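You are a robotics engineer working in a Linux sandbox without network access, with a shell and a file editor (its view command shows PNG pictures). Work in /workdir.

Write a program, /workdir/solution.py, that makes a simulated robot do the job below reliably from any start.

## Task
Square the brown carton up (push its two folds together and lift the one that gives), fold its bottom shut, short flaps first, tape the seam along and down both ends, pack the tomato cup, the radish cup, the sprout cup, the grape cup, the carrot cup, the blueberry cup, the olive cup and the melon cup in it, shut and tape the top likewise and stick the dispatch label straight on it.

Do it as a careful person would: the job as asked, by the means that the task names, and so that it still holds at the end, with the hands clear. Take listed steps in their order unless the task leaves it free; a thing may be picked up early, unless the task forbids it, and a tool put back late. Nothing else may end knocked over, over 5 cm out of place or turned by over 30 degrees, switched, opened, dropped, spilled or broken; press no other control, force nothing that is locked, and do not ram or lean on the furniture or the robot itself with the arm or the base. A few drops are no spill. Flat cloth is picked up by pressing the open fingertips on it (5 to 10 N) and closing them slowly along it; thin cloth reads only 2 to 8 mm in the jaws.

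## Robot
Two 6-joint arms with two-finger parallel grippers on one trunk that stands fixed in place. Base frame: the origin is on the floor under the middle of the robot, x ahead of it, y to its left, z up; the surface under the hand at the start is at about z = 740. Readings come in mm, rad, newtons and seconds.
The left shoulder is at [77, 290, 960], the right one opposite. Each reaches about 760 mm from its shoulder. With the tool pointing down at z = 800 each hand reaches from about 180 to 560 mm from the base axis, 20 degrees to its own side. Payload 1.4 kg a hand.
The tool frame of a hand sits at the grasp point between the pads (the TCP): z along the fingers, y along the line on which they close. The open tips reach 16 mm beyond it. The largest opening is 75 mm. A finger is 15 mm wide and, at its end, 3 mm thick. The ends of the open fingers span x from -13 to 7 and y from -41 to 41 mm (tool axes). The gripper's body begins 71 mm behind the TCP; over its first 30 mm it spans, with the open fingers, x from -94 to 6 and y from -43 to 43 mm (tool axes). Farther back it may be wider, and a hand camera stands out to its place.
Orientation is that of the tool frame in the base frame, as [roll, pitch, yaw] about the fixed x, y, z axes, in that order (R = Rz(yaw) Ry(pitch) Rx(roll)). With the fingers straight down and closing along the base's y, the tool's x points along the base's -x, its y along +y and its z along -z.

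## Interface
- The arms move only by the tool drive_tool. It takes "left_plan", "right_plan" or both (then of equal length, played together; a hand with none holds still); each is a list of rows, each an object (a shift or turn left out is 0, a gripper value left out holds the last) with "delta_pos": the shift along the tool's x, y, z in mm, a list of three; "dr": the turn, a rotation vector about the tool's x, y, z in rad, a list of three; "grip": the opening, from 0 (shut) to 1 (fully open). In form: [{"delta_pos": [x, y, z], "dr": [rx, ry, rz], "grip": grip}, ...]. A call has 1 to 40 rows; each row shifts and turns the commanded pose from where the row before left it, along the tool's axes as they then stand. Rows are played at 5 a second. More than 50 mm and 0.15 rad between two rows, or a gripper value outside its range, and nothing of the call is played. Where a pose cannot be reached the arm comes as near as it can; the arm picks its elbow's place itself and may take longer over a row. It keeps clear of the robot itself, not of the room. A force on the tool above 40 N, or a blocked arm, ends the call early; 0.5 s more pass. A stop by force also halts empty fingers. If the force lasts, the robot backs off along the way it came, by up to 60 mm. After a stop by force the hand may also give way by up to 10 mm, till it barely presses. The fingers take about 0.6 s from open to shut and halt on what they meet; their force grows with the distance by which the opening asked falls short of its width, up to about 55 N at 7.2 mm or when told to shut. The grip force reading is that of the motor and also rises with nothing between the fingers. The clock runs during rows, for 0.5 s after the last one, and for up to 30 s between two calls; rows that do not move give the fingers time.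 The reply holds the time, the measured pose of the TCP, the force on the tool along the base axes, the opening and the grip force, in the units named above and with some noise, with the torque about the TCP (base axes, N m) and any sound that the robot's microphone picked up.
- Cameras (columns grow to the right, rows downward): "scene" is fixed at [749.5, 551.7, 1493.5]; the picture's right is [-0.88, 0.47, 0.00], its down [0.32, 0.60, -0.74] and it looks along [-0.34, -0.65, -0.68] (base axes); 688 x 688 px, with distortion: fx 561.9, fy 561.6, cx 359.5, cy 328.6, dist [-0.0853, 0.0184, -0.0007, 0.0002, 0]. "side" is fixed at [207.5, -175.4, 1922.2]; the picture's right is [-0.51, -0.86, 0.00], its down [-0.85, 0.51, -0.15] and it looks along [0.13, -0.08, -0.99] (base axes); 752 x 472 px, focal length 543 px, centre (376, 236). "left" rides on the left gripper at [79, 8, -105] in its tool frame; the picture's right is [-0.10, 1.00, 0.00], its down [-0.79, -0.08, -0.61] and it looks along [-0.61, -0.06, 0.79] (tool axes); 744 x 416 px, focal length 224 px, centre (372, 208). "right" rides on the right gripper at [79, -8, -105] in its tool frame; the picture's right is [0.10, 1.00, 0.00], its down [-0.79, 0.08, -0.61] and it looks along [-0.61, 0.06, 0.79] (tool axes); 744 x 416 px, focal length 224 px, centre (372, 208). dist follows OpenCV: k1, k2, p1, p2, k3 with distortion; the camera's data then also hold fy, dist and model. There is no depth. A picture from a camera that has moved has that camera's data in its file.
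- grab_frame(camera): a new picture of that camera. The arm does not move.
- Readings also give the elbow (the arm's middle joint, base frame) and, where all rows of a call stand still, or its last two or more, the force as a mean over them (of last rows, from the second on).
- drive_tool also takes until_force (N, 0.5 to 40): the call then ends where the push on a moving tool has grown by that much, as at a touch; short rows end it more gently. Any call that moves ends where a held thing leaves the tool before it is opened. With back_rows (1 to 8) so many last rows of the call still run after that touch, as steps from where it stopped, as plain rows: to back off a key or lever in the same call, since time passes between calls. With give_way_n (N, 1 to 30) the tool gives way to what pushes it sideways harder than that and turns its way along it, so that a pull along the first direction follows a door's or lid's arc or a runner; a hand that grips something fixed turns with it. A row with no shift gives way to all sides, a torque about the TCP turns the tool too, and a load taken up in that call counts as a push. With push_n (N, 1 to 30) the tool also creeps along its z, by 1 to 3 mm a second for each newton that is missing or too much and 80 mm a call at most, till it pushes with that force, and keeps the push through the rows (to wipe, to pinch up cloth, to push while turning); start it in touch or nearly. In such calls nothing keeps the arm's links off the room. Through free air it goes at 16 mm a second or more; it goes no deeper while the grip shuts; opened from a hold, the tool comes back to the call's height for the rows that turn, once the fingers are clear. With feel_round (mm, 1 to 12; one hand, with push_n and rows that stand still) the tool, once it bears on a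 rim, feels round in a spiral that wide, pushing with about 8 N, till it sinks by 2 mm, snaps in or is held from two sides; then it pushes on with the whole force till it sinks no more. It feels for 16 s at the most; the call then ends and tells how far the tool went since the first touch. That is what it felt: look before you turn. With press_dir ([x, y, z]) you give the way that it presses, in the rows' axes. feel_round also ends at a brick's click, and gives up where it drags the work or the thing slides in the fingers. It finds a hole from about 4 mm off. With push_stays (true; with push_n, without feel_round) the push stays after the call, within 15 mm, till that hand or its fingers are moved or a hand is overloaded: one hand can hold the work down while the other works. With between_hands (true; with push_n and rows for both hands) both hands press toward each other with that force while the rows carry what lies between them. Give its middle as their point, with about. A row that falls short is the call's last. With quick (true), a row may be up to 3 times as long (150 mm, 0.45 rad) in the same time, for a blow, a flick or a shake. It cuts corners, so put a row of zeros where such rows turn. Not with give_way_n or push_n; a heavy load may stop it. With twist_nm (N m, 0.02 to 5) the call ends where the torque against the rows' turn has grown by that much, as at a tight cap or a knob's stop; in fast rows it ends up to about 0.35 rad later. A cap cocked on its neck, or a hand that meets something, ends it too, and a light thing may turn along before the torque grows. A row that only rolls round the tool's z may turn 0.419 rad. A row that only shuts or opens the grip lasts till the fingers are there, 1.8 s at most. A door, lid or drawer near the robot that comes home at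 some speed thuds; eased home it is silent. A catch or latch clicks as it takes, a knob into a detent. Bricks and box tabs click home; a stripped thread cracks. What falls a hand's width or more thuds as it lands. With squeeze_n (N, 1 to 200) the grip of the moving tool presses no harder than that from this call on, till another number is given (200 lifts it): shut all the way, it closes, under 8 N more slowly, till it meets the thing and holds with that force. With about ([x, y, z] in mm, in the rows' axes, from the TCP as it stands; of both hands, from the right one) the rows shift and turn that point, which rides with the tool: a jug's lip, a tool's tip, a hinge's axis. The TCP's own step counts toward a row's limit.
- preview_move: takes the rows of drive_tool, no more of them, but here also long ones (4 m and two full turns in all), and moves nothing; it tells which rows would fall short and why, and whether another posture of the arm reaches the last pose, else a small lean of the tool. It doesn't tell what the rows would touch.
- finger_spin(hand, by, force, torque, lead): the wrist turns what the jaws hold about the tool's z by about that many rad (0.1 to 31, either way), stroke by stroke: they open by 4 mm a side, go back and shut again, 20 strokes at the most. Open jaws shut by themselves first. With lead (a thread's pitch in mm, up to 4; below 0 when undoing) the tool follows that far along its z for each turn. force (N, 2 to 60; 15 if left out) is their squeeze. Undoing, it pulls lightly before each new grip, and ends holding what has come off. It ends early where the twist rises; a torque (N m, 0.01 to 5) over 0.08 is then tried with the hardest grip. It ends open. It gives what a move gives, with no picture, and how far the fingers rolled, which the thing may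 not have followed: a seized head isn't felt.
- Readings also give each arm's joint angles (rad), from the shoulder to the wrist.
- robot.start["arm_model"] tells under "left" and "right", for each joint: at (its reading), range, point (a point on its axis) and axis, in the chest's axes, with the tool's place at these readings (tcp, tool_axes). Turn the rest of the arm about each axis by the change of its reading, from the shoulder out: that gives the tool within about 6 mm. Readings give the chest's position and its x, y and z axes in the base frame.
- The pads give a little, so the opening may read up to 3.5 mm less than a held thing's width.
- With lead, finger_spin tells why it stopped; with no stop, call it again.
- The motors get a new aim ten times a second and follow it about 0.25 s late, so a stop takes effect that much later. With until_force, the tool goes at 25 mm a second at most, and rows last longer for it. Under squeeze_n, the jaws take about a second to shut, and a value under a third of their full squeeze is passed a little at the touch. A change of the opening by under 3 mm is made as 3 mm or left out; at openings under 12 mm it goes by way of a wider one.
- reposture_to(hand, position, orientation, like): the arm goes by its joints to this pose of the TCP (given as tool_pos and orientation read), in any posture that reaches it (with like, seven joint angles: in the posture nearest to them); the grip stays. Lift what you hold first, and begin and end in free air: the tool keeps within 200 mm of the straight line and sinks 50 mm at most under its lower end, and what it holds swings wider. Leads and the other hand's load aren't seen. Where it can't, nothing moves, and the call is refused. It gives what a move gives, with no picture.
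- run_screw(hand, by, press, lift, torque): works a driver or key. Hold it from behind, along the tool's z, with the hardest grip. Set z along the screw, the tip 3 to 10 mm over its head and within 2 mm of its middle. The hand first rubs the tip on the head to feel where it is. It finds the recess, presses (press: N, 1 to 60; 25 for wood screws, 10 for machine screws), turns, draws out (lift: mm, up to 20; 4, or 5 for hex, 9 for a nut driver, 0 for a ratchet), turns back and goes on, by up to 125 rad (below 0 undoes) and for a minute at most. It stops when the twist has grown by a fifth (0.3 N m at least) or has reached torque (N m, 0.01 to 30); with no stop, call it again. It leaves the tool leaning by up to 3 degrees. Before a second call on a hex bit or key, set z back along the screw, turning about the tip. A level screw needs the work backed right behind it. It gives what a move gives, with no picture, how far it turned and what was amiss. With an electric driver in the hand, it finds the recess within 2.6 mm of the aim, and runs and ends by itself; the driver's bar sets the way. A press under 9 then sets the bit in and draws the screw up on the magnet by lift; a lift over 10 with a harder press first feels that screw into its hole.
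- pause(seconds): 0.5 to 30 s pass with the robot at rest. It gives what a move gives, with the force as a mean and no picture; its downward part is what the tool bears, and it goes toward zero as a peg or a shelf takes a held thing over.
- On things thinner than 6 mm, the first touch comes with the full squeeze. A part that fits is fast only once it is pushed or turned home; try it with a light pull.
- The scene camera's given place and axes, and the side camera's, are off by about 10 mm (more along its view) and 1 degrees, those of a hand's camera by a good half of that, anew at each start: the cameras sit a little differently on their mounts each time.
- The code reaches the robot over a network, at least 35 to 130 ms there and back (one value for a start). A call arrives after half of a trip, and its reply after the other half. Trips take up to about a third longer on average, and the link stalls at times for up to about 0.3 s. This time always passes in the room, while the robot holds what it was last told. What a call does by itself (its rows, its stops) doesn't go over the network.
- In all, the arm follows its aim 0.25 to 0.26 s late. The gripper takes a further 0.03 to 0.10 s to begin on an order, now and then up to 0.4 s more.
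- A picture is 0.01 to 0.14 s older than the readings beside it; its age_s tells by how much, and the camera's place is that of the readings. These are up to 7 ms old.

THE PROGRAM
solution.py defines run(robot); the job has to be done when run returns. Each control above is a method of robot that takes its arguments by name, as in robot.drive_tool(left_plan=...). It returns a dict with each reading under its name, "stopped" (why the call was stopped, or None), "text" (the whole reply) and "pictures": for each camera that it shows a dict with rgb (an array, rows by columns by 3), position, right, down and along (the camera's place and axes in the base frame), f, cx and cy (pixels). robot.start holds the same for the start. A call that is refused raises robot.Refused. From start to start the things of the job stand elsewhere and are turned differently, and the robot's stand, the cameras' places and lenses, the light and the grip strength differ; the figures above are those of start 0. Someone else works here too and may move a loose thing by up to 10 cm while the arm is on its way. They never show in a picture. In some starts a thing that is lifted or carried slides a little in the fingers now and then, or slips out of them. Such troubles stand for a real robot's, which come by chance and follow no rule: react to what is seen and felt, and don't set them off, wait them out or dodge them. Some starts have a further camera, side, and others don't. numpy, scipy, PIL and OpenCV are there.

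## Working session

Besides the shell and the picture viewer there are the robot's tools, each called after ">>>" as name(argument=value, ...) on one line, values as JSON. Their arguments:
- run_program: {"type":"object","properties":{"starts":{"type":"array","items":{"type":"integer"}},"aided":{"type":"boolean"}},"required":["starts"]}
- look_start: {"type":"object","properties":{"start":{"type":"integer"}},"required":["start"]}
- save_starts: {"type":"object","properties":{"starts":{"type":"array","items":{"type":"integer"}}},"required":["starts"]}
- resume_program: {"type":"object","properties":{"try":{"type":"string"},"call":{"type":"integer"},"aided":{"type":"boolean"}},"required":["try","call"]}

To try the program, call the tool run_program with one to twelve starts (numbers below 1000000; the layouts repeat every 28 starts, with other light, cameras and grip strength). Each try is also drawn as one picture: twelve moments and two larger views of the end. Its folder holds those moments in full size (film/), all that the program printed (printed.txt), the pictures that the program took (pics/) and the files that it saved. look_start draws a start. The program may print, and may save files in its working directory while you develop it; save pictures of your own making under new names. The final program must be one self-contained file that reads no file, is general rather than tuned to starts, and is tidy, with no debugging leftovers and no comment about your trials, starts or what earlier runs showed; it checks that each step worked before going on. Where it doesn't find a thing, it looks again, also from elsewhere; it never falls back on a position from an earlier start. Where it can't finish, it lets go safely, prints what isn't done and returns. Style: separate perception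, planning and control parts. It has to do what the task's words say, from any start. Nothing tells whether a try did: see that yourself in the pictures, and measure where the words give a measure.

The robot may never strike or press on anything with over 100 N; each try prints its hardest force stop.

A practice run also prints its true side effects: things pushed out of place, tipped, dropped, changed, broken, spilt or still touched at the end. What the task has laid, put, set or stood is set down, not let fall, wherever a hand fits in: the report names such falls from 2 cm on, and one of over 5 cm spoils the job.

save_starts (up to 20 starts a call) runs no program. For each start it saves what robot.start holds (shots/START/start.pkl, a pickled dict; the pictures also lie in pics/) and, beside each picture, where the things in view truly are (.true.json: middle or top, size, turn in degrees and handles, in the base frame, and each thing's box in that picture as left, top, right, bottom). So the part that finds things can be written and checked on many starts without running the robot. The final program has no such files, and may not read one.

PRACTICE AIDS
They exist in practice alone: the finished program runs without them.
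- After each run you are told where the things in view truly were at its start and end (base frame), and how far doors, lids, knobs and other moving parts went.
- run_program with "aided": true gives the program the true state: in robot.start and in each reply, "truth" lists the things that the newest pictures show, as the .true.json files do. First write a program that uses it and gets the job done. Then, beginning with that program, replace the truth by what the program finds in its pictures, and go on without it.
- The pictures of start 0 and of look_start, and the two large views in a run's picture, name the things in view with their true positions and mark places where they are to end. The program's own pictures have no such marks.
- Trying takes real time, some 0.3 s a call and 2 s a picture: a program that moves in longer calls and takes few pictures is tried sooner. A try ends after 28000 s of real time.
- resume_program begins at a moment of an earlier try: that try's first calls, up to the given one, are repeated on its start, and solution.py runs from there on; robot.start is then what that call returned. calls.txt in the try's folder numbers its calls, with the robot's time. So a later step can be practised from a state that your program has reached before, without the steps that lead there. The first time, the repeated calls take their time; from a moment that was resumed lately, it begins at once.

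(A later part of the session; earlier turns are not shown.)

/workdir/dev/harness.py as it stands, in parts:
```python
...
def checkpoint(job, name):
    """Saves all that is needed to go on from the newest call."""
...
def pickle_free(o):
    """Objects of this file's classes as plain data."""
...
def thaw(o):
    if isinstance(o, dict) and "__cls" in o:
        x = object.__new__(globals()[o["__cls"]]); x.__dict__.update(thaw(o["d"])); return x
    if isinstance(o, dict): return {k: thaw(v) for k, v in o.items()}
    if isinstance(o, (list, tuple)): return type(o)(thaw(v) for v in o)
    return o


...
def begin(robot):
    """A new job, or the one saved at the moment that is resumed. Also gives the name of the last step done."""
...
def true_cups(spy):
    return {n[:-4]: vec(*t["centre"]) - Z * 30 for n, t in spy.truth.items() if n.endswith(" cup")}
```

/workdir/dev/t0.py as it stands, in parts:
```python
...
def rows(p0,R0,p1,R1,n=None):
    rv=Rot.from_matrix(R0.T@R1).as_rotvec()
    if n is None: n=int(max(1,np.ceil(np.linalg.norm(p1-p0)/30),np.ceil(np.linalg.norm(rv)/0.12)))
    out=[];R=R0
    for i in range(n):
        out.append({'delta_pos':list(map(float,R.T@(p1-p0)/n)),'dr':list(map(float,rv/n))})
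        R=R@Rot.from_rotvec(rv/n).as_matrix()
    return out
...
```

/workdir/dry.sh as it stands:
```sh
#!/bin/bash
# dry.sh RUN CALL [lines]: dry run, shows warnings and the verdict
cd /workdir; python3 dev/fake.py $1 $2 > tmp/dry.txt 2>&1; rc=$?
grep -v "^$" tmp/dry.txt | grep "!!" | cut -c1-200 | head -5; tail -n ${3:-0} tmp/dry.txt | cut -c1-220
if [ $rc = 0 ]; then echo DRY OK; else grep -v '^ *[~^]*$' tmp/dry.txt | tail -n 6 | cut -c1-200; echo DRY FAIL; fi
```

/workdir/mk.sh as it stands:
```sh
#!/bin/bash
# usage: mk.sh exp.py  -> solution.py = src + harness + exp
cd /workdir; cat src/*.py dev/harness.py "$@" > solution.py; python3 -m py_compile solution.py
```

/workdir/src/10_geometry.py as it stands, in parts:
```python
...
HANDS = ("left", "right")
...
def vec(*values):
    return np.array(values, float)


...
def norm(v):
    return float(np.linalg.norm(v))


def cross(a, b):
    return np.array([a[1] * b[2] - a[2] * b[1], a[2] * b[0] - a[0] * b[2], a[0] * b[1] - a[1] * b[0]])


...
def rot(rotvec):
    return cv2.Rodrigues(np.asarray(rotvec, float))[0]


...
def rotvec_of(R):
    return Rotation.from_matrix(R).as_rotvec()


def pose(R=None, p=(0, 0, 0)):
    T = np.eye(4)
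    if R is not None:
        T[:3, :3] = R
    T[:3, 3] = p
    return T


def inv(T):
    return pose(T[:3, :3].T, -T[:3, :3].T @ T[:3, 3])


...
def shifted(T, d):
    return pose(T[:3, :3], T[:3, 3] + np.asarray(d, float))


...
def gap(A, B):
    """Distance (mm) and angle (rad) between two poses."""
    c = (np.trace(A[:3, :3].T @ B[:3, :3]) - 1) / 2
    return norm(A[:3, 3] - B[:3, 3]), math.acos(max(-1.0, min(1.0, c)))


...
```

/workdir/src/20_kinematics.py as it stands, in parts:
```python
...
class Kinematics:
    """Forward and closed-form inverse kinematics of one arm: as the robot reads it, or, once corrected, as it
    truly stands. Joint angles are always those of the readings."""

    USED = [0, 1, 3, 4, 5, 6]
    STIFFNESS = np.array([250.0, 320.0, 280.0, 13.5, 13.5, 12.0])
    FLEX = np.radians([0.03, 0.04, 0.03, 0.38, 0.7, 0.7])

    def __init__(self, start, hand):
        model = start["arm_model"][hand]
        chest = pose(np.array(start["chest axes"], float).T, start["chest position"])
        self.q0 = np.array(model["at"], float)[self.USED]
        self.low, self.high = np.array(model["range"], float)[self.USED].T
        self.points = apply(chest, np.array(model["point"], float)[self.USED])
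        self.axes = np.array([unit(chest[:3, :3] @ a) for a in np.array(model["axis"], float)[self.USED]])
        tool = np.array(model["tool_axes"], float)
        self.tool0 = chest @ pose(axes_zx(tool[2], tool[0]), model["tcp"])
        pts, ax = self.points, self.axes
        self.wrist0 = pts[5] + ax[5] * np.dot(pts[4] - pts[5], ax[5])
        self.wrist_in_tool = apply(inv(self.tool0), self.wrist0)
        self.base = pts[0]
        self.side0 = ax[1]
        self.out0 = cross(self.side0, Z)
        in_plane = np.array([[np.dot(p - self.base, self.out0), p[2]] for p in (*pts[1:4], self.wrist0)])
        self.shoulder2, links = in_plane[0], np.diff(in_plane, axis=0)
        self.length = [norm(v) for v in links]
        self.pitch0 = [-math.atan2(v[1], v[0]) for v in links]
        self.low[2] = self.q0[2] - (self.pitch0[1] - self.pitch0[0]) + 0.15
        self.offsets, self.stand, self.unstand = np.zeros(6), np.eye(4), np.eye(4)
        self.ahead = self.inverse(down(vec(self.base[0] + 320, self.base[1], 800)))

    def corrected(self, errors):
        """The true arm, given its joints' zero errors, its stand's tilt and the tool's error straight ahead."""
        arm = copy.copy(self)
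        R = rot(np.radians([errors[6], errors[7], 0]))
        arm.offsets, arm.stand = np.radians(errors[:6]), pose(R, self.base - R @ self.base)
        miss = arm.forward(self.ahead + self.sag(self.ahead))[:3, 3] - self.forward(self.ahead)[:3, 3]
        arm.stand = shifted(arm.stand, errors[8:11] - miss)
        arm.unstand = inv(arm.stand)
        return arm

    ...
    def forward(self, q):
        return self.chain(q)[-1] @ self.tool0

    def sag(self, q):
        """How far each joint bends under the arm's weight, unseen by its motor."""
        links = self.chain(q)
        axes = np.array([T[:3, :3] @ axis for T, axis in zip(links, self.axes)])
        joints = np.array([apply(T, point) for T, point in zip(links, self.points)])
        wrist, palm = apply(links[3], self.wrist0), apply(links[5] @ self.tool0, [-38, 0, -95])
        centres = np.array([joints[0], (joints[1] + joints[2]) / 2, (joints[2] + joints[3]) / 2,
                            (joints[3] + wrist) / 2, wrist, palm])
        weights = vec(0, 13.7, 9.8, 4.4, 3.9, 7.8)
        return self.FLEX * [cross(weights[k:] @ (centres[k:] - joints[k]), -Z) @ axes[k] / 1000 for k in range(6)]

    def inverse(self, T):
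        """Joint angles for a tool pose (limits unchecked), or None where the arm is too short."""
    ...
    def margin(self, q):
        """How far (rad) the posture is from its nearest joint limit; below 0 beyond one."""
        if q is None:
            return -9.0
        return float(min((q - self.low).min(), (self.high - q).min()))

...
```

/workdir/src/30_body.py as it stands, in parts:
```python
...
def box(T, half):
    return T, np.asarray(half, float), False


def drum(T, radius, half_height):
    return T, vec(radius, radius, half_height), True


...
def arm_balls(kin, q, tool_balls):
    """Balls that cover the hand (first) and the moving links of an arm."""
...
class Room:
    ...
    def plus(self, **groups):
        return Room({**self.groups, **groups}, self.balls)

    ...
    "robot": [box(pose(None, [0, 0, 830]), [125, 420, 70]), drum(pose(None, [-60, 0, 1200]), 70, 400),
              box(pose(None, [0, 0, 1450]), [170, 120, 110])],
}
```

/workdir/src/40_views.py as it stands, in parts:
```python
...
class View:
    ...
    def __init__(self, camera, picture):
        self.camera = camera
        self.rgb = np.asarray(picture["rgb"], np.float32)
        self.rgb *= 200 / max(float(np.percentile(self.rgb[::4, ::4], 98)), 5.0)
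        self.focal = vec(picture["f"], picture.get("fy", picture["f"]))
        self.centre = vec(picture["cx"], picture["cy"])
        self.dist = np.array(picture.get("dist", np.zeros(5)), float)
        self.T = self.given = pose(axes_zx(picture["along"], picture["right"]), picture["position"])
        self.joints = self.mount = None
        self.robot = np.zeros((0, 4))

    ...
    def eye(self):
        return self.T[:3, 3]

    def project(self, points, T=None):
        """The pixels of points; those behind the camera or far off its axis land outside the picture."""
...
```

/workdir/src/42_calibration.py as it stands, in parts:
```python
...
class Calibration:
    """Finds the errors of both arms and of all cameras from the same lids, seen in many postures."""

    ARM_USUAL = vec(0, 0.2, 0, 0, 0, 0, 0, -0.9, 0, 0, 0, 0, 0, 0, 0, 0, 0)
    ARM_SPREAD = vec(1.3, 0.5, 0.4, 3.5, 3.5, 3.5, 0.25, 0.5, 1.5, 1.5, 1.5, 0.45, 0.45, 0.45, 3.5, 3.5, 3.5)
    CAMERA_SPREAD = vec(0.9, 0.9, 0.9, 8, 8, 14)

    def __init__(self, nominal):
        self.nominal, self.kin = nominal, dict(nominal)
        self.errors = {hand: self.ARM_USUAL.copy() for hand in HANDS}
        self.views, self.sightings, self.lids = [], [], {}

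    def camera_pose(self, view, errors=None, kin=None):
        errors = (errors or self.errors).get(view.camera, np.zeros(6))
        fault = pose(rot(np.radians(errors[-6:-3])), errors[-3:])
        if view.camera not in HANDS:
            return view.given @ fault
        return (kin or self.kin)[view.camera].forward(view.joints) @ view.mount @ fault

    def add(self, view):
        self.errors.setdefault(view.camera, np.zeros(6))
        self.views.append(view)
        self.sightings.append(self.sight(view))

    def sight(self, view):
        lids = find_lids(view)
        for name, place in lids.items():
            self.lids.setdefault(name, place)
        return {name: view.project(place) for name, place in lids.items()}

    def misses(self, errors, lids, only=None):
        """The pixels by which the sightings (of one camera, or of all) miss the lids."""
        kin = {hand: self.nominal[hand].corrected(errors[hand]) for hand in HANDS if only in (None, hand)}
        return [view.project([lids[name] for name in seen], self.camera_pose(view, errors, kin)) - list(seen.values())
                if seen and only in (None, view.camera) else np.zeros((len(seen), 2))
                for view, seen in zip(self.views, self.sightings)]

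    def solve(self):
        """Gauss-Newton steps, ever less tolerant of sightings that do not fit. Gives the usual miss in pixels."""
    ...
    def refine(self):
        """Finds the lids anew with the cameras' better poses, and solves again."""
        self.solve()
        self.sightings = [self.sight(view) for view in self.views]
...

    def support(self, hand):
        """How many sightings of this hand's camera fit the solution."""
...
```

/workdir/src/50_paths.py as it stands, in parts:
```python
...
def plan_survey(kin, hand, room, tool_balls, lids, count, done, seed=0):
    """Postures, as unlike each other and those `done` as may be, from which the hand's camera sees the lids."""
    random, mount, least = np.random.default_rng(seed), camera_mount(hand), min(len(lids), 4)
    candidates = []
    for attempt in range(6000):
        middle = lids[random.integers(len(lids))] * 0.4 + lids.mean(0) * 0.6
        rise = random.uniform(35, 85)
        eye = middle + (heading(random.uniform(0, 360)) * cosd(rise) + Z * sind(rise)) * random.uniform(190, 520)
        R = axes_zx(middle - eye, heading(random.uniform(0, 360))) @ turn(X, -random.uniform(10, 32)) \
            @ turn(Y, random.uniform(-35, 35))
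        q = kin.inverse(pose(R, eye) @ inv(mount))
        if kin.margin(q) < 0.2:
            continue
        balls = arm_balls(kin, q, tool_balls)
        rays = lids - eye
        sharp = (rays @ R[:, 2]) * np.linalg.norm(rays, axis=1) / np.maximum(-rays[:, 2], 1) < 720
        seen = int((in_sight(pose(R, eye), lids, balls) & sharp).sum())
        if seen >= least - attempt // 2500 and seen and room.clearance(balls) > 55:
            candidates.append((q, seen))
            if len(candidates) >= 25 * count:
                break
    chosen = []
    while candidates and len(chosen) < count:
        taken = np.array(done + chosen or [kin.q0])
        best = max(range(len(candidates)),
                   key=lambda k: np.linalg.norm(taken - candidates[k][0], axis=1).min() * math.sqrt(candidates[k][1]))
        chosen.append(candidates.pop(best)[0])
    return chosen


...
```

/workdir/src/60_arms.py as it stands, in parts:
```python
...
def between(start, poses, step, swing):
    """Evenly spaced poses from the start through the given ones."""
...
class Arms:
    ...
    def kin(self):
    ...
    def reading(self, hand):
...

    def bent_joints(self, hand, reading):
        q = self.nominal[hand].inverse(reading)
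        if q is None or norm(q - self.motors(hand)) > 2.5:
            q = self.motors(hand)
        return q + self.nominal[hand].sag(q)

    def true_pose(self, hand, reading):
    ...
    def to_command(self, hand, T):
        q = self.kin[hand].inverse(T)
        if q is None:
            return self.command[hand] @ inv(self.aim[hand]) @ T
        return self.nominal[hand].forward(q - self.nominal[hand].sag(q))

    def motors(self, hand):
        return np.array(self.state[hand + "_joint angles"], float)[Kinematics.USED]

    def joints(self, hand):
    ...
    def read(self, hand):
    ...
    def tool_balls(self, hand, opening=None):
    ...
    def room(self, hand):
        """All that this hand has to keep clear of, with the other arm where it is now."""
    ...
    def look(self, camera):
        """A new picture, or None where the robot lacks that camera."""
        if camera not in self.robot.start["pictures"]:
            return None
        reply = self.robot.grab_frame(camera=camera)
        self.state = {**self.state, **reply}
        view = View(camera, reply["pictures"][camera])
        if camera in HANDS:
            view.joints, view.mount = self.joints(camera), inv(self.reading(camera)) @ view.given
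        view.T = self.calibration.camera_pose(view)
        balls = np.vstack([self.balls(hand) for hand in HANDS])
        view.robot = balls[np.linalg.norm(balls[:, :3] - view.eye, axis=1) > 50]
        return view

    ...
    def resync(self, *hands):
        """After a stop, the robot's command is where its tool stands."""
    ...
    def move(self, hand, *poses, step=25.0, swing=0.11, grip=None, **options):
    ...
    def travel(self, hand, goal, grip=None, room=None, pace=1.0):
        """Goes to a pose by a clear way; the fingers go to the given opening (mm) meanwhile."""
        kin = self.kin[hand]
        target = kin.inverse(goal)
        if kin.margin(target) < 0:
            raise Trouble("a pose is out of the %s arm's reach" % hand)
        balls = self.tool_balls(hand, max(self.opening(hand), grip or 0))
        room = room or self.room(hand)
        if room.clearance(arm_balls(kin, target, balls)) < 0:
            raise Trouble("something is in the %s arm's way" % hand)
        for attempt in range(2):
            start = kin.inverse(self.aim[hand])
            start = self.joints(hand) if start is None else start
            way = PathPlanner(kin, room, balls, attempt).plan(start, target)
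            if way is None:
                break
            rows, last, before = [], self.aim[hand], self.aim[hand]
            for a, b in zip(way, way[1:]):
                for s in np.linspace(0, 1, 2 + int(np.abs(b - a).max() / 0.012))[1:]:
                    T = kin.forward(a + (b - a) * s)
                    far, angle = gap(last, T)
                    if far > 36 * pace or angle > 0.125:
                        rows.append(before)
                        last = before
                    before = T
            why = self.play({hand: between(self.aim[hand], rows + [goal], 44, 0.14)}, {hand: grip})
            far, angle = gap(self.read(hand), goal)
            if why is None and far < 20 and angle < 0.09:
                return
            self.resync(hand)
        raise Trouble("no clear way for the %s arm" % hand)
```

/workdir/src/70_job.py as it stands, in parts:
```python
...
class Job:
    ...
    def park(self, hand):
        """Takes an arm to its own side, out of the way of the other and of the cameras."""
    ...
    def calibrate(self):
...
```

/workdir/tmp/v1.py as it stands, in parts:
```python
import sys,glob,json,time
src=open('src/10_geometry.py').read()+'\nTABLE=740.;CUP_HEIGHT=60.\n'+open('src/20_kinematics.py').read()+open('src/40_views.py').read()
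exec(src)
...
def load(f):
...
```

>>> run_program(starts=[11], aided=true)

```text
start 11: the program ran to its end; ended at 107 s after 44 calls; force stops 0; side effects: none; picture: runs/070_start11/film.png
truly, at the start (base frame, mm): brown carton middle [435.0, 65.0, 742.0], turned -90.0 degrees; tomato cup middle [408.0, 251.0, 770.0], turned 72.0 degrees; brown carton inside top [393.0, 65.0, 828.0], turned -90.0 degrees; radish cup middle [323.0, -532.0, 770.0], turned 174.0 degrees; sprout cup middle [404.0, 373.0, 770.0], turned 97.0 degrees; grape cup middle [504.0, 273.0, 770.0], turned 157.0 degrees; carrot cup middle [660.0, 352.0, 770.0], turned 110.0 degrees; blueberry cup middle [569.0, 384.0, 770.0], turned 164.0 degrees; olive cup middle [620.0, 210.0, 770.0], turned -94.0 degrees; melon cup middle [778.0, 278.0, 770.0], turned -145.0 degrees; dispatch label middle [510.0, -475.0, 815.0], turned -90.0 degrees; brown carton back bottom flap middle [344.0, -105.0, 752.0], turned to 0.0 degrees (shut 90.0, open 0.0); brown carton front bottom flap middle [344.0, 65.0, 742.0], turned to 0.0 degrees (shut 90.0, open 0.0); brown carton left bottom flap middle [348.0, 105.0, 749.0], turned to 0.0 degrees (shut 90.0, open 0.0); brown carton back wall middle [435.0, -105.0, 752.0], turned to 178.0 degrees (shut 90.0, open 0.0); brown carton left wall middle [435.0, 105.0, 749.0], turned to 2.0 degrees (shut 90.0, open 0.0)
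truly, at the end (base frame, mm): brown carton middle [435.0, 65.0, 742.0], turned -90.0 degrees; tomato cup middle [408.0, 251.0, 770.0], turned 72.0 degrees; brown carton inside top [393.0, 65.0, 828.0], turned -90.0 degrees; radish cup middle [323.0, -532.0, 770.0], turned 174.0 degrees; sprout cup middle [404.0, 373.0, 770.0], turned 97.0 degrees; grape cup middle [504.0, 273.0, 770.0], turned 157.0 degrees; carrot cup middle [660.0, 352.0, 770.0], turned 110.0 degrees; blueberry cup middle [569.0, 384.0, 770.0], turned 164.0 degrees; olive cup middle [620.0, 210.0, 770.0], turned -94.0 degrees; melon cup middle [778.0, 278.0, 770.0], turned -145.0 degrees; dispatch label middle [510.0, -475.0, 815.0], turned -90.0 degrees; key fob middle [305.0, -895.0, 748.0], turned -78.0 degrees
truly, parts that move: brown carton back bottom flap turns from 90 (shut) to 0 (open) degrees: 0 at the start, 0 to 0 on the way, 0 at the end; brown carton front bottom flap turns from 90 (shut) to 0 (open) degrees: 0 at the start, 0 to 0 on the way, 0 at the end; brown carton left bottom flap turns from 90 (shut) to 0 (open) degrees: 0 at the start, 0 to 0 on the way, 0 at the end; brown carton back wall turns from 90 (shut) to 0 (open) degrees: 178 at the start, 178 to 178 on the way, 178 at the end; brown carton left wall turns from 90 (shut) to 0 (open) degrees: 2 at the start, 2 to 2 on the way, 2 at the end; brown carton left top flap turns from 90 (shut) to 0 (open) degrees: 0 at the start, 0 to 0 on the way, 0 at the end; brown carton front top flap turns from 90 (shut) to 0 (open) degrees: 0 at the start, 0 to 0 on the way, 0 at the end; brown carton back top flap turns from 90 (shut) to 0 (open) degrees: 0 at the start, 0 to 0 on the way, 0 at the end
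== calibrate done: call 44, t 107
views [('sc', 8), ('si', 8), ('le', 7), ('le', 6), ('le', 4), ('le', 7), ('le', 4), ('le', 6), ('le', 6), ('le', 7), ('ri', 7), ('ri', 7), ('ri', 3), ('ri', 6), ('ri', 4), ('ri', 6), ('ri', 6), ('ri', 6), ('ri', 1), ('ri', 1), ('ri', 1)] miss 0.32 [38, 46]
left [-0.2  1.  -0.1  3.4 -0.5 -3.1 -0.2 -0.5 -0.1  1.   3.1  0.2  0.4  0.4 -0.1  1.2 -3.4]
right [ 0.  -0.5 -0.4  3.6  2.2 -0.5 -0.  -0.9  0.2 -1.1 -0.3 -0.   0.4  0.3 -1.6 -2.3 -7. ]
scene [ -0.5   0.5  -0.3  -0.2   1.8 -11.1]
side [-0.2  0.1  0.6  0.1 -0.3 -3.7]
{'car': [6.4, -1.0], 'oli': [4.6, -1.4], 'tom': [3.8, 0.1], 'mel': [6.4, -2.3], 'gra': [4.5, -0.4], 'spr': [5.0, 0.9], 'blu': [6.1, -0.1], 'rad': [-1.0, -0.0]}
```

```bash
cd /workdir && ls -la runs/070_start11/*.pkl && cat > tmp/off.py <<'E'
import sys,pickle,glob,os,numpy as np
sys.path.insert(0,'/workdir/tmp')
src=''.join(open(f).read() for f in sorted(glob.glob('/workdir/src/*.py')))+open('/workdir/dev/harness.py').read()
exec(compile(src,'src','exec'),globals())
from lay import truth
def load_ck(run,call=None):
    fs=sorted(glob.glob(f'/workdir/runs/{str(run).zfill(3)}*/ck_{call or "*"}_*.pkl')); ck=pickle.load(open(fs[0],'rb')); job=thaw(ck['job']); job.arms.world=job.world; job.arms.nominal=job.arms.calibration.nominal; return job,ck
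def load_views(run,name='views.pkl'):
    return [thaw(v) for v in pickle.load(open(glob.glob(f'/workdir/runs/{str(run).zfill(3)}*/{name}')[0],'rb'))]
E
cat > tmp/c1.py <<'E'
exec(open('/workdir/tmp/off.py').read())
job,ck=load_ck(70); cal=job.arms.calibration; cal.views=load_views(70)
tc={n[:-4]:vec(*t['centre'])+Z*30 for n,t in ck['truth'].items() if n.endswith(' cup')}
print([t for n,t in ck['truth'].items() if n=='tomato cup'])
cal.sightings=[cal.sight(v) for v in cal.views]
cams=list(cal.errors); sp=np.concatenate([cal.ARM_SPREAD if c in HANDS else cal.CAMERA_SPREAD for c in cams]); us=np.concatenate([cal.ARM_USUAL if c in HANDS else np.zeros(6) for c in cams])
def un(x):
    *parts,rest=np.split(x,np.cumsum([len(cal.errors[c]) for c in cams])); return dict(zip(cams,parts)),rest
for freez in (0,1):
  def res(x):
    e,r=un(x); lids={n:p+Z*r[0]*freez+vec(*r[1+2*i:3+2*i],0) for i,(n,p) in enumerate(tc.items())}
    return np.concatenate([np.vstack(cal.misses(e,lids)).ravel()/0.35,(x[:len(us)]-us)/sp,r[1:]/0.3,r[:1]/100])
  s=least_squares(res,np.concatenate([cal.errors[c] for c in cams]+[np.zeros(17)]),loss='soft_l1',f_scale=2)
  e,r=un(s.x); print('cost',s.cost,'dz',r[0]); 
  for c in cams: print(c,np.round(e[c],2))
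E
python3 tmp/c1.py
```

```text
-rw-r--r-- 1 agent agent    16026 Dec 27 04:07 runs/070_start11/ck_44_calibrate.pkl
-rw-r--r-- 1 agent agent 80582448 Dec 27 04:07 runs/070_start11/views.pkl
[{'name': 'tomato cup', 'centre': [408.0, 251.0, 770.0], 'size': [54.0, 54.0, 60.0], 'yaw': 72.0, 'tilt': 0, 'foot_top_z': [740.0, 800.0]}]
cost 456.30540549203187 dz 6.804127225756484e-17
left [-0.4  3.5 -1.3  3.2 -0.2 -3.3 -0.4 -1.2 -6.1 -0.5  1.3  0.3  0.7  0.4 -2.4  1.5 -3.1]
right [ 0.6 -0.6 -0.4  3.7  2.2 -0.5  0.1 -0.7  1.1 -1.4 -1.   0.   0.4  0.3 -1.4 -1.8 -7. ]
scene [ -0.5   0.4  -0.6   4.8   3.4 -10. ]
side [-0.3  0.1  0.2  0.1 -1.1 -2. ]
cost 456.296226222104 dz -0.1704480772584649
left [-0.4  3.5 -1.3  3.2 -0.2 -3.3 -0.4 -1.2 -6.1 -0.5  1.1  0.3  0.7  0.4 -2.4  1.5 -3.1]
right [ 0.6 -0.6 -0.4  3.7  2.2 -0.5  0.1 -0.7  1.1 -1.4 -1.1  0.   0.4  0.3 -1.4 -1.8 -7. ]
scene [-0.5  0.4 -0.6  4.8  3.5 -9.9]
side [-0.3  0.1  0.2  0.1 -1.  -1.8]
```

```bash
cd /workdir && cat > tmp/c1.py <<'E'
exec(open('/workdir/tmp/off.py').read())
job,ck=load_ck(70); cal=job.arms.calibration; cal.views=load_views(70)
tc={n[:-4]:vec(*t['centre'])+Z*30 for n,t in ck['truth'].items() if n.endswith(' cup')}
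cal.sightings=[cal.sight(v) for v in cal.views]
# each view alone: free pose against the true lids
for v,s in zip(cal.views,cal.sightings):
    if len(s)<4: continue
    P=np.array([tc[n] for n in s]); px=np.array(list(s.values()))
    f=lambda x:(v.project(P,v.T@pose(rot(x[:3]/57.3),x[3:]))-px).ravel()
    r=least_squares(f,np.zeros(6)); Tn=v.T@pose(rot(r.x[:3]/57.3),r.x[3:])
    print(v.camera,len(s),'rms %.2f'%np.sqrt((r.fun**2).mean()),'eye',v.eye.round(),'d',(Tn[:3,3]-v.eye).round(1),'rot',(np.degrees(rotvec_of(Tn[:3,:3]@v.T[:3,:3].T))).round(2), 'q',None if v.joints is None else np.round(np.degrees(v.joints)))
E
python3 tmp/c1.py
```

```text
scene 8 rms 0.03 eye [ 205.  688. 1684.] d [-3.7 -1.3 -4.9] rot [-0.1  0.1  0.3] q None
side 8 rms 0.03 eye [  64.  268. 2256.] d [ 5.1  2.4 -2.5] rot [-0.2  0.3  0.3] q None
left 7 rms 0.05 eye [ 400.  213. 1129.] d [-3.6 -0.9 -1.4] rot [0.  0.  0.6] q [ -8.  -5. 110.  49.  80. 105.]
left 6 rms 0.02 eye [ 470.  384. 1184.] d [-5.3  0.6 -0.6] rot [-0.2  0.1  0.7] q [   6.   11.   77.   72.   95. -100.]
left 4 rms 0.02 eye [ 341.  154. 1023.] d [ 0.9 -2.6 -4.2] rot [1.  1.4 0.1] q [ 46.  29. 130. -20. 166. -92.]
left 7 rms 0.04 eye [ 421.  395. 1084.] d [-4.  1. -3.] rot [-0.4  0.1  0.3] q [  5.  -7. 125.  11.  93. -88.]
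left 4 rms 0.00 eye [ 338.  345. 1004.] d [-4.3  0.4 -0.7] rot [-0.3  0.1  0.3] q [-12.   8. 106.  34.  56.  -5.]
left 6 rms 0.02 eye [ 312.  377. 1034.] d [-3.2  0.6 -2.9] rot [-0.5  0.   0.3] q [-45.   7. 139. -14.  32.  84.]
left 6 rms 0.03 eye [ 183.  371. 1160.] d [-9.5  4.1 -5.1] rot [-2.  -2.1  0.8] q [ 43. -73. 147.  68. 136. -98.]
left 7 rms 0.02 eye [ 456.    5. 1192.] d [-1.6  3.6 -0.7] rot [-0.3  0.1  0.5] q [ 52.  50.  40.  71. 148. -82.]
right 7 rms 0.02 eye [ 350.  136. 1111.] d [-0.9 -0.9  1.4] rot [-0.3  0.3  0.7] q [41. 52. 38. 51. 64. 85.]
right 7 rms 0.03 eye [ 328.   75. 1133.] d [-0.2  1.   2.6] rot [-0.4  0.4  0.5] q [ 72.  34.  74.  61. 131. -89.]
right 6 rms 0.02 eye [ 546.   61. 1184.] d [-0.5  2.2 -1.1] rot [-0.   0.2  0.6] q [ 47.  39.  48.  26.  71. -96.]
right 4 rms 0.01 eye [ 393.   89. 1091.] d [-1.4  1.3  0.6] rot [-0.3  0.2  0.6] q [ 65.  43.  58.  10. 119. -62.]
right 6 rms 0.02 eye [ 278.  104. 1061.] d [-1.1  0.1  1.7] rot [-0.4  0.2  0.4] q [ 79.  35.  97.   1. 134. -98.]
right 6 rms 0.04 eye [ 335.  -12. 1064.] d [-0.4  1.9  3.1] rot [-0.5  0.4  0.7] q [ 50.  31.  59.  45. 100.   0.]
right 6 rms 0.03 eye [ 296.   20. 1104.] d [1.3 0.3 2.3] rot [-0.4  0.4  0.7] q [ 33.  14. 107.   1.  55.  92.]
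```

```bash
cd /workdir && rm runs/070_start11/views.pkl && cat > dev/x2.py <<'E'

def run(robot):
    spy, job, last = begin(robot); arms = job.arms; cal = arms.calibration
    job.calibrate()
    for hand in HANDS:
        done = [v.joints for v in cal.views if v.camera == hand]
        lids = np.array([p for p in cal.lids.values() if p[1] > -130])
        for q in plan_survey(arms.kin[hand], hand, arms.room(hand), arms.tool_balls(hand), lids, 24, done, 77):
            arms.travel(hand, arms.kin[hand].forward(q)); cal.add(arms.look(hand))
        job.park(hand)
    cal.refine(); checkpoint(job, "calibrate")
    for v in cal.views: v.rgb = v.rgb[:1, :1]
    pickle.dump(([pickle_free(v) for v in cal.views], cal.sightings), open('views.pkl', 'wb'))
E
./mk.sh dev/x2.py && ./dry.sh start 11 2
```

```text
== calibrate done: call 135, t 280
DRY OK
```

>>> run_program(starts=[11,5], aided=true)

```text
start 11: the program ran to its end; ended at 337 s after 143 calls; force stops 0; side effects: none; picture: runs/071_start11/film.png
truly, at the start (base frame, mm): brown carton middle [435.0, 65.0, 742.0], turned -90.0 degrees; tomato cup middle [408.0, 251.0, 770.0], turned 72.0 degrees; brown carton inside top [393.0, 65.0, 828.0], turned -90.0 degrees; radish cup middle [323.0, -532.0, 770.0], turned 174.0 degrees; sprout cup middle [404.0, 373.0, 770.0], turned 97.0 degrees; grape cup middle [504.0, 273.0, 770.0], turned 157.0 degrees; carrot cup middle [660.0, 352.0, 770.0], turned 110.0 degrees; blueberry cup middle [569.0, 384.0, 770.0], turned 164.0 degrees; olive cup middle [620.0, 210.0, 770.0], turned -94.0 degrees; melon cup middle [778.0, 278.0, 770.0], turned -145.0 degrees; dispatch label middle [510.0, -475.0, 815.0], turned -90.0 degrees; brown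 carton back bottom flap middle [344.0, -105.0, 752.0], turned to 0.0 degrees (shut 90.0, open 0.0); brown carton front bottom flap middle [344.0, 65.0, 742.0], turned to 0.0 degrees (shut 90.0, open 0.0); brown carton left bottom flap middle [348.0, 105.0, 749.0], turned to 0.0 degrees (shut 90.0, open 0.0); brown carton back wall middle [435.0, -105.0, 752.0], turned to 178.0 degrees (shut 90.0, open 0.0); brown carton left wall middle [435.0, 105.0, 749.0], turned to 2.0 degrees (shut 90.0, open 0.0)
truly, at the end (base frame, mm): brown carton middle [435.0, 65.0, 742.0], turned -90.0 degrees; tomato cup middle [408.0, 251.0, 770.0], turned 72.0 degrees; brown carton inside top [393.0, 65.0, 828.0], turned -90.0 degrees; radish cup middle [323.0, -532.0, 770.0], turned 174.0 degrees; sprout cup middle [404.0, 373.0, 770.0], turned 97.0 degrees; grape cup middle [504.0, 273.0, 770.0], turned 157.0 degrees; carrot cup middle [660.0, 352.0, 770.0], turned 110.0 degrees; blueberry cup middle [569.0, 384.0, 770.0], turned 164.0 degrees; olive cup middle [620.0, 210.0, 770.0], turned -94.0 degrees; melon cup middle [778.0, 278.0, 770.0], turned -145.0 degrees; dispatch label middle [510.0, -475.0, 815.0], turned -90.0 degrees; key fob middle [305.0, -895.0, 748.0], turned -78.0 degrees
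truly, parts that move: brown carton back bottom flap turns from 90 (shut) to 0 (open) degrees: 0 at the start, 0 to 0 on the way, 0 at the end; brown carton front bottom flap turns from 90 (shut) to 0 (open) degrees: 0 at the start, 0 to 0 on the way, 0 at the end; brown carton left bottom flap turns from 90 (shut) to 0 (open) degrees: 0 at the start, 0 to 0 on the way, 0 at the end; brown carton back wall turns from 90 (shut) to 0 (open) degrees: 178 at the start, 178 to 178 on the way, 178 at the end; brown carton left wall turns from 90 (shut) to 0 (open) degrees: 2 at the start, 2 to 2 on the way, 2 at the end; brown carton left top flap turns from 90 (shut) to 0 (open) degrees: 0 at the start, 0 to 0 on the way, 0 at the end; brown carton front top flap turns from 90 (shut) to 0 (open) degrees: 0 at the start, 0 to 0 on the way, 0 at the end; brown carton back top flap turns from 90 (shut) to 0 (open) degrees: 0 at the start, 0 to 0 on the way, 0 at the end
== calibrate done: call 143, t 337

start 5: the program crashed; ended at 168 s after 79 calls; force stops 0; side effects: none; picture: runs/071_start5/film.png
truly, at the start (base frame, mm): brown carton middle [366.0, 56.0, 742.0], turned -105.0 degrees; tomato cup middle [211.0, 199.0, 770.0], turned -89.0 degrees; brown carton inside top [326.0, 67.0, 828.0], turned -105.0 degrees; radish cup middle [240.0, -665.0, 770.0], turned -138.0 degrees; sprout cup middle [317.0, 260.0, 770.0], turned 127.0 degrees; grape cup middle [232.0, 356.0, 770.0], turned 128.0 degrees; carrot cup middle [565.0, -40.0, 770.0], turned -180.0 degrees; blueberry cup middle [604.0, 282.0, 770.0], turned 138.0 degrees; olive cup middle [500.0, 235.0, 770.0], turned 29.0 degrees; melon cup middle [632.0, 164.0, 770.0], turned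 107.0 degrees; dispatch label middle [388.0, -623.0, 815.0], turned -72.0 degrees; brown carton back wall middle [322.0, -108.0, 752.0], turned to 178.0 degrees (shut 90.0, open 0.0); brown carton right wall middle [311.0, -147.0, 745.0], turned to 2.0 degrees (shut 90.0, open 0.0); brown carton back bottom flap middle [234.0, -84.0, 752.0], turned to 0.0 degrees (shut 90.0, open 0.0); brown carton back top flap middle [410.0, -131.0, 752.0], turned to 0.0 degrees (shut 90.0, open 0.0); brown carton right bottom flap middle [227.0, -124.0, 745.0], turned to -0.0 degrees (shut 90.0, open 0.0)
truly, at the end (base frame, mm): tomato cup middle [211.0, 199.0, 770.0], turned -89.0 degrees; brown carton inside top [326.0, 67.0, 828.0], turned -105.0 degrees; radish cup middle [240.0, -665.0, 770.0], turned -138.0 degrees; sprout cup middle [317.0, 260.0, 770.0], turned 127.0 degrees; grape cup middle [232.0, 356.0, 770.0], turned 128.0 degrees; carrot cup middle [565.0, -40.0, 770.0], turned -180.0 degrees; blueberry cup middle [604.0, 282.0, 770.0], turned 138.0 degrees; olive cup middle [500.0, 235.0, 770.0], turned 29.0 degrees; melon cup middle [632.0, 164.0, 770.0], turned 107.0 degrees; dispatch label middle [388.0, -623.0, 815.0], turned -72.0 degrees; brown carton left bottom flap middle [292.0, 118.0, 749.0], turned to 0.0 degrees (shut 90.0, open 0.0); brown carton front bottom flap middle [278.0, 80.0, 742.0], turned to 0.0 degrees (shut 90.0, open 0.0); brown carton left wall middle [377.0, 95.0, 749.0], turned to 2.0 degrees (shut 90.0, open 0.0); brown carton left top flap middle [461.0, 72.0, 749.0], turned to 0.0 degrees (shut 90.0, open 0.0); brown carton front top flap middle [454.0, 33.0, 742.0], turned to 0.0 degrees (shut 90.0, open 0.0); brown carton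 back bottom flap middle [234.0, -84.0, 752.0], turned to 0.0 degrees (shut 90.0, open 0.0)
truly, parts that move: brown carton back wall turns from 90 (shut) to 0 (open) degrees: 178 at the start, 178 to 178 on the way, 178 at the end; brown carton right wall turns from 90 (shut) to 0 (open) degrees: 2 at the start, 2 to 2 on the way, 2 at the end; brown carton back bottom flap turns from 90 (shut) to 0 (open) degrees: 0 at the start, 0 to 0 on the way, 0 at the end; brown carton back top flap turns from 90 (shut) to 0 (open) degrees: 0 at the start, 0 to 0 on the way, 0 at the end; brown carton right bottom flap turns from 90 (shut) to 0 (open) degrees: -0 at the start, -0 to -0 on the way, -0 at the end; brown carton left top flap turns from 90 (shut) to 0 (open) degrees: 0 at the start, 0 to 0 on the way, 0 at the end; brown carton left wall turns from 90 (shut) to 0 (open) degrees: 2 at the start, 2 to 2 on the way, 2 at the end; brown carton left bottom flap turns from 90 (shut) to 0 (open) degrees: 0 at the start, 0 to 0 on the way, 0 at the end
 78 167.6 run:1179         L[233 230 909] e[-47  32 -54] a157 F[-2  1 -3] o75.0 left hand out of reach, approached as far as the arm can: row 18 (row 18: the arm would meet the robot's body; short by 4.0 mm and
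 79 168.4 run:1179         L[233 230 909] e[-47  32 -54] a157 F[-2  1 -2] o75.0 left hand out of reach, approached as far as the arm can: row 1 (row 1: the arm would meet the robot's body; short by 4.0 mm and 0
Traceback (most recent call last):
  File "solution.py", line 1179, in run
    arms.travel(hand, arms.kin[hand].forward(q)); cal.add(arms.look(hand))
    ~~~~~~~~~~~^^^^^^^^^^^^^^^^^^^^^^^^^^^^^^^^^
  File "solution.py", line 1033, in travel
    raise Trouble("no clear way for the %s arm" % hand)
<run_path>.Trouble: no clear way for the left arm
```

```bash
cd /workdir && tail -n 4 runs/071_start5/trace.txt | cut -c1-330; cat > tmp/c2.py <<'E'
exec(open('/workdir/tmp/off.py').read())
job,ck=load_ck('071_start11'); cal=job.arms.calibration; vs,ss=pickle.load(open('runs/071_start11/views.pkl','rb')); vs=[thaw(v) for v in vs]
tc={n[:-4]:vec(*t['centre'])+Z*30 for n,t in ck['truth'].items() if n.endswith(' cup')}
np.set_printoptions(precision=2)
for h in HANDS:
  kin=cal.nominal[h]; D=[]
  for v,s in zip(vs,ss):
    if v.camera!=h or len(s)<5: continue
    P=np.array([tc[n] for n in s]); px=np.array(list(s.values()))
    r=least_squares(lambda x:(v.project(P,v.T@pose(rot(x[:3]/57.3),x[3:]))-px).ravel(),np.zeros(6)); Tn=v.T@pose(rot(r.x[:3]/57.3),r.x[3:])
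    if np.sqrt((r.fun**2).mean())>0.1: continue
    q=v.joints-kin.sag(v.joints); q=v.joints-kin.sag(q); D.append((q,kin.sag(q)/kin.FLEX,v.mount,Tn))
  def model(x,q,tau,mount):
    R=rot(np.radians([x[6],x[7],0])); S=shifted(pose(R,kin.base-R@kin.base),x[8:11])
    return S@kin.forward(q+np.radians(x[:6]+x[17:23]*tau+x[23:29]*np.tanh(tau/0.05)))@mount@pose(rot(np.radians(x[11:14])),x[14:17])
  def err(x):
    out=[]
    for q,tau,m,Tn in D:
        M=model(x,q,tau,m); out.append(np.r_[(Tn[:3,3]-M[:3,3]),np.degrees(rotvec_of(Tn[:3,:3]@M[:3,:3].T))*5])
    return np.array(out)
  for play in (1e-3,2):
    sp=np.r_[1.5,.5,.5,4,4,4,.5,1,20,20,20,.5,.5,.5,4,4,4,[0.05]*3,[1]*3,[play]*6]
    r=least_squares(lambda x:np.r_[err(x).ravel()/0.7,x/sp],np.zeros(29),loss='soft_l1',f_scale=2); x=r.x
    print(h,len(D),'rms',np.sqrt((err(x)**2).mean(0)),'\n off',x[:6],'tilt',x[6:8],'shift',x[8:11],'cam',x[11:17],'\n flex',x[17:23],'play',x[23:29])
  for (q,tau,m,Tn),e in zip(D,err(x)):
    if np.abs(e).max()>2: print(np.degrees(q).round(),tau,e)
E
python3 tmp/c2.py
```

```text
 76 163.2 run:1179         L[ 273  184 1011] e[-1  1 -2] a1 F[0 0 3] o75.0 
 77 163.2 look left lbf=0 fbf=0 lw=2 ltf=0 ftf=0 
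 78 167.6 run:1179         L[233 230 909] e[-47  32 -54] a157 F[-2  1 -3] o75.0 left hand out of reach, approached as far as the arm can: row 18 (row 18: the arm would meet the robot's body; short by 4.0 mm and
 79 168.4 run:1179         L[233 230 909] e[-47  32 -54] a157 F[-2  1 -2] o75.0 left hand out of reach, approached as far as the arm can: row 1 (row 1: the arm would meet the robot's body; short by 4.0 mm and 0
left 28 rms [0.8  0.79 0.71 0.9  1.74 0.48] 
 off [-0.31 -0.06 -0.39  4.55 -0.8  -2.62] tilt [ 0.02 -0.61] shift [18.12 -0.45 -4.99] cam [ 0.13  0.38  0.31  0.57  2.94 -6.19] 
 flex [-0.    0.06  0.05  0.39  0.8   0.83] play [ 0.  0. -0.  0.  0.  0.]
left 28 rms [0.29 0.81 0.61 0.57 0.71 0.47] 
 off [-0.35 -0.65 -0.01  4.34 -0.81 -2.65] tilt [ 0.05 -0.7 ] shift [18.04 -0.69 -4.16] cam [ 0.13  0.39  0.32  0.65  2.88 -5.96] 
 flex [0.   0.04 0.04 0.3  0.5  0.03] play [ 0.    0.84 -0.19  0.13  0.15  0.07]
[  41.  -74.  147.   67.  135. -100.] [ 0.   -2.84  5.46  0.9  -0.33  0.03] [-0.33 -1.46  2.21  1.24 -3.32 -0.3 ]
right 20 rms [0.79 0.67 0.58 0.34 0.27 0.48] 
 off [ 0.45 -0.   -0.49  3.59  2.28 -0.87] tilt [-0.18 -0.2 ] shift [11.05  2.79 -3.69] cam [ 0.01  0.27  0.25 -0.5  -1.41 -6.82] 
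 flex [0.   0.01 0.   0.33 0.29 0.38] play [-0. -0. -0.  0.  0.  0.]
right 20 rms [0.78 0.68 0.57 0.35 0.25 0.47] 
 off [ 0.45  0.   -0.04  2.93  2.27 -0.87] tilt [-0.16 -0.22] shift [10.89  2.67 -3.57] cam [ 0.01  0.27  0.25 -0.48 -1.5  -6.73] 
 flex [-0.    0.01  0.02  0.31  0.15  0.01] play [ 0.    0.07 -0.64  0.7   0.04  0.05]
```

```bash
cd /workdir && ls runs/071_start5/film | tail -n 3; tail -n 2 runs/071_start5/calls.txt | cut -c1-600
```

```text
09_129s.png
10_152s.png
11_168s.png
78 167.6 s drive_tool
79 168.4 s drive_tool
```

View /workdir/runs/071_start5/film/11_168s.png

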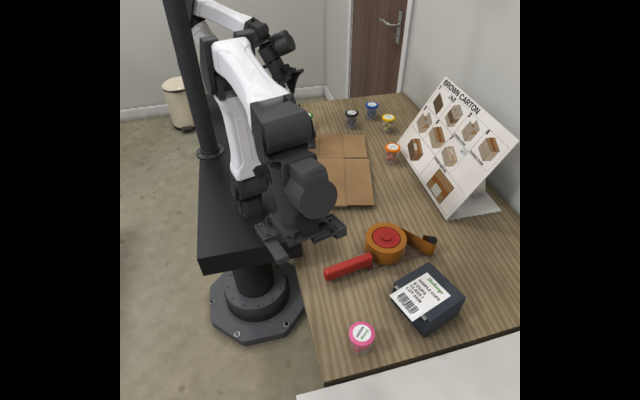

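```bash
cd /workdir && python3 - <<'E'
import re
def sub(f,a,b):
    s=open(f).read(); assert a in s,(f,a); open(f,'w').write(s.replace(a,b,1))
sub('src/30_body.py','''              box(pose(None, [0, 0, 1450]), [170, 120, 110])],''','''              box(pose(None, [0, 0, 1450]), [170, 120, 110])]
    + [drum(pose(None, [65, 300 * side, 950]), 62, 55) for side in (1, -1)],''')
f='src/20_kinematics.py'
sub(f,'''    FLEX = np.radians([0.03, 0.04, 0.03, 0.38, 0.7, 0.7])
''','')
sub(f,'''        self.offsets, self.stand, self.unstand = np.zeros(6), np.eye(4), np.eye(4)
''','''        self.high[2] = min(self.high[2], 2.65)
        self.offsets, self.stand, self.unstand = np.zeros(6), np.eye(4), np.eye(4)
        self.flex = np.radians([0.03, 0.04, 0.03, 0.38, 0.55, 0.6])
''')
sub(f,'''        """The true arm, given its joints' zero errors, its stand's tilt and the tool's error straight ahead."""
        arm = copy.copy(self)
''','''        """The true arm, given its joints' zero errors, its stand's tilt, the tool's error straight ahead and the
        extra flex of its wrist."""
        arm = copy.copy(self)
        arm.flex = self.flex + np.radians([0, 0, 0, errors[11], errors[12], 0])
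''')
sub(f,'''self.ahead + self.sag(self.ahead)''','''self.ahead + arm.flex * self.weight_on(self.ahead)''')
sub(f,'''    def sag(self, q):
        """How far each joint bends under the arm's weight, unseen by its motor."""''','''    def weight_on(self, q):
        """The torque (N m) of the arm's weight on each joint. It bends the joint, unseen by the motor."""''')
sub(f,'''return self.FLEX * [cross(weights[k:] @ (centres[k:] - joints[k]), -Z) @ axes[k] / 1000 for k in range(6)]''','''return np.array([cross(weights[k:] @ (centres[k:] - joints[k]), -Z) @ axes[k] / 1000 for k in range(6)])''')
f='src/42_calibration.py'
sub(f,'''vec(0, 0.2, 0, 0, 0, 0, 0, -0.9, 0, 0, 0, 0, 0, 0, 0, 0, 0)''','''vec(0, 0.2, 0, 0, 0, 0, 0, -0.8, 0, 0, 0, 0, 0, 0, 0, 0, 0, 0, 0)''')
sub(f,'''1.5, 1.5, 1.5, 0.45, 0.45, 0.45, 3.5, 3.5, 3.5)''','''1.0, 1.0, 1.0, 0.1, 0.3, 0.45, 0.45, 0.45, 3, 3, 6)''')
sub(f,'''        return (kin or self.kin)[view.camera].forward(view.joints) @ view.mount @ fault''','''        arm = (kin or self.kin)[view.camera]
        return arm.forward(view.joints + arm.flex * view.torques) @ view.mount @ fault''')
sub('src/40_views.py','self.joints = self.mount = None','self.joints = self.torques = self.mount = None')
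f='src/60_arms.py'
sub(f,'''    def bent_joints(self, hand, reading):
        q = self.nominal[hand].inverse(reading)
        if q is None or norm(q - self.motors(hand)) > 2.5:
            q = self.motors(hand)
        return q + self.nominal[hand].sag(q)
''','''    def motor_angles(self, hand, reading):
        q, rough = self.nominal[hand].inverse(reading), np.array(self.state[hand + "_joint angles"])[Kinematics.USED]
        return rough if q is None or norm(q - rough) > 2.5 else q

    def sag(self, hand, q):
        return self.kin[hand].flex * self.nominal[hand].weight_on(q)

    def bent_joints(self, hand, reading):
        q = self.motor_angles(hand, reading)
        return q + self.sag(hand, q)
''')
sub(f,'''self.nominal[hand].forward(q - self.nominal[hand].sag(q))

    def motors(self, hand):
        return np.array(self.state[hand + "_joint angles"], float)[Kinematics.USED]
''','''self.nominal[hand].forward(q - self.sag(hand, q))
''')
sub(f,'''            view.joints, view.mount = self.joints(camera), inv(self.reading(camera)) @ view.given
''','''            view.joints = self.motor_angles(camera, self.reading(camera))
            view.torques, view.mount = self.nominal[camera].weight_on(view.joints), inv(self.reading(camera)) @ view.given
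''')
sub(f,'''        for attempt in range(2):
            start''','''        for attempt in range(3):
            start''')
sub(f,'''            why = self.play({hand: between(self.aim[hand], rows + [goal], 44, 0.14)}, {hand: grip})
            far, angle = gap(self.read(hand), goal)
            if why is None and far < 20 and angle < 0.09:
                return
            self.resync(hand)
''','''            rows = [self.aim[hand]] + between(self.aim[hand], rows + [goal], 44, 0.14)
            why = self.play({hand: rows[1:]}, {hand: grip})
            misses = [far + 200 * angle for far, angle in (gap(self.read(hand), T) for T in rows)]
            if why is None and misses[-1] < 35:
                return
            self.resync(hand)
            at = int(np.argmin(misses))
            self.move(hand, *rows[max(0, at - 4):max(1, at)][::-1])
            room = room.plus(**{"hitch %d" % attempt: [drum(pose(None, rows[min(at + 1, len(rows) - 1)][:3, 3]), 5, 5)]})
''')
sub('src/50_paths.py','''        if kin.margin(q) < 0.2:
            continue
        balls = arm_balls(kin, q, tool_balls)
        rays''','''        if kin.margin(q) < 0.2 or kin.weight_on(q)[1] < 2:
            continue
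        balls = arm_balls(kin, q, tool_balls)
        rays''')
E
cat > dev/x1.py <<'E'

def run(robot):
    spy, job, last = begin(robot); arms = job.arms; cal = arms.calibration
    job.calibrate(); checkpoint(job, "calibrate")
    print('views', [len(s) for s in cal.sightings], 'miss %.2f' % cal.solve(), [cal.support(h) for h in HANDS])
    for c, e in cal.errors.items(): print(c, np.round(e, 1))
    tc = true_cups(spy); print({n[:3]: (p - tc[n])[:2].round(1).tolist() for n, p in job.world.cups.items() if n in tc})
E
./mk.sh dev/x1.py && ./dry.sh start 5 1; python3 - <<'E'
exec(open('/workdir/tmp/off.py').read())
st=pickle.load(open('/workdir/shots/0/start.pkl','rb')); k=Kinematics(st,'left'); print(k.q0,k.low,k.high,k.weight_on(k.q0),k.weight_on(k.ahead))
E
```

```text
{'spr': [14.8, -4.3], 'car': [15.5, -5.8], 'tom': [14.1, -3.2], 'mel': [16.3, -5.6], 'rad': [9.7, -8.0], 'oli': [15.7, -4.3], 'gra': [15.0, -3.9], 'blu': [17.1, -4.6]}
DRY OK
[0.5 0.3 1.5 1.3 1.6 0.5] [-2.6 -1.5  0.4 -1.5  0.  -2.1] [3.  2.1 2.6 1.5 3.1 2.1] [ 0.   7.7  5.3 -0.   0.  -0. ] [ 0.   8.8  4.3 -0.   0.   0. ]
```

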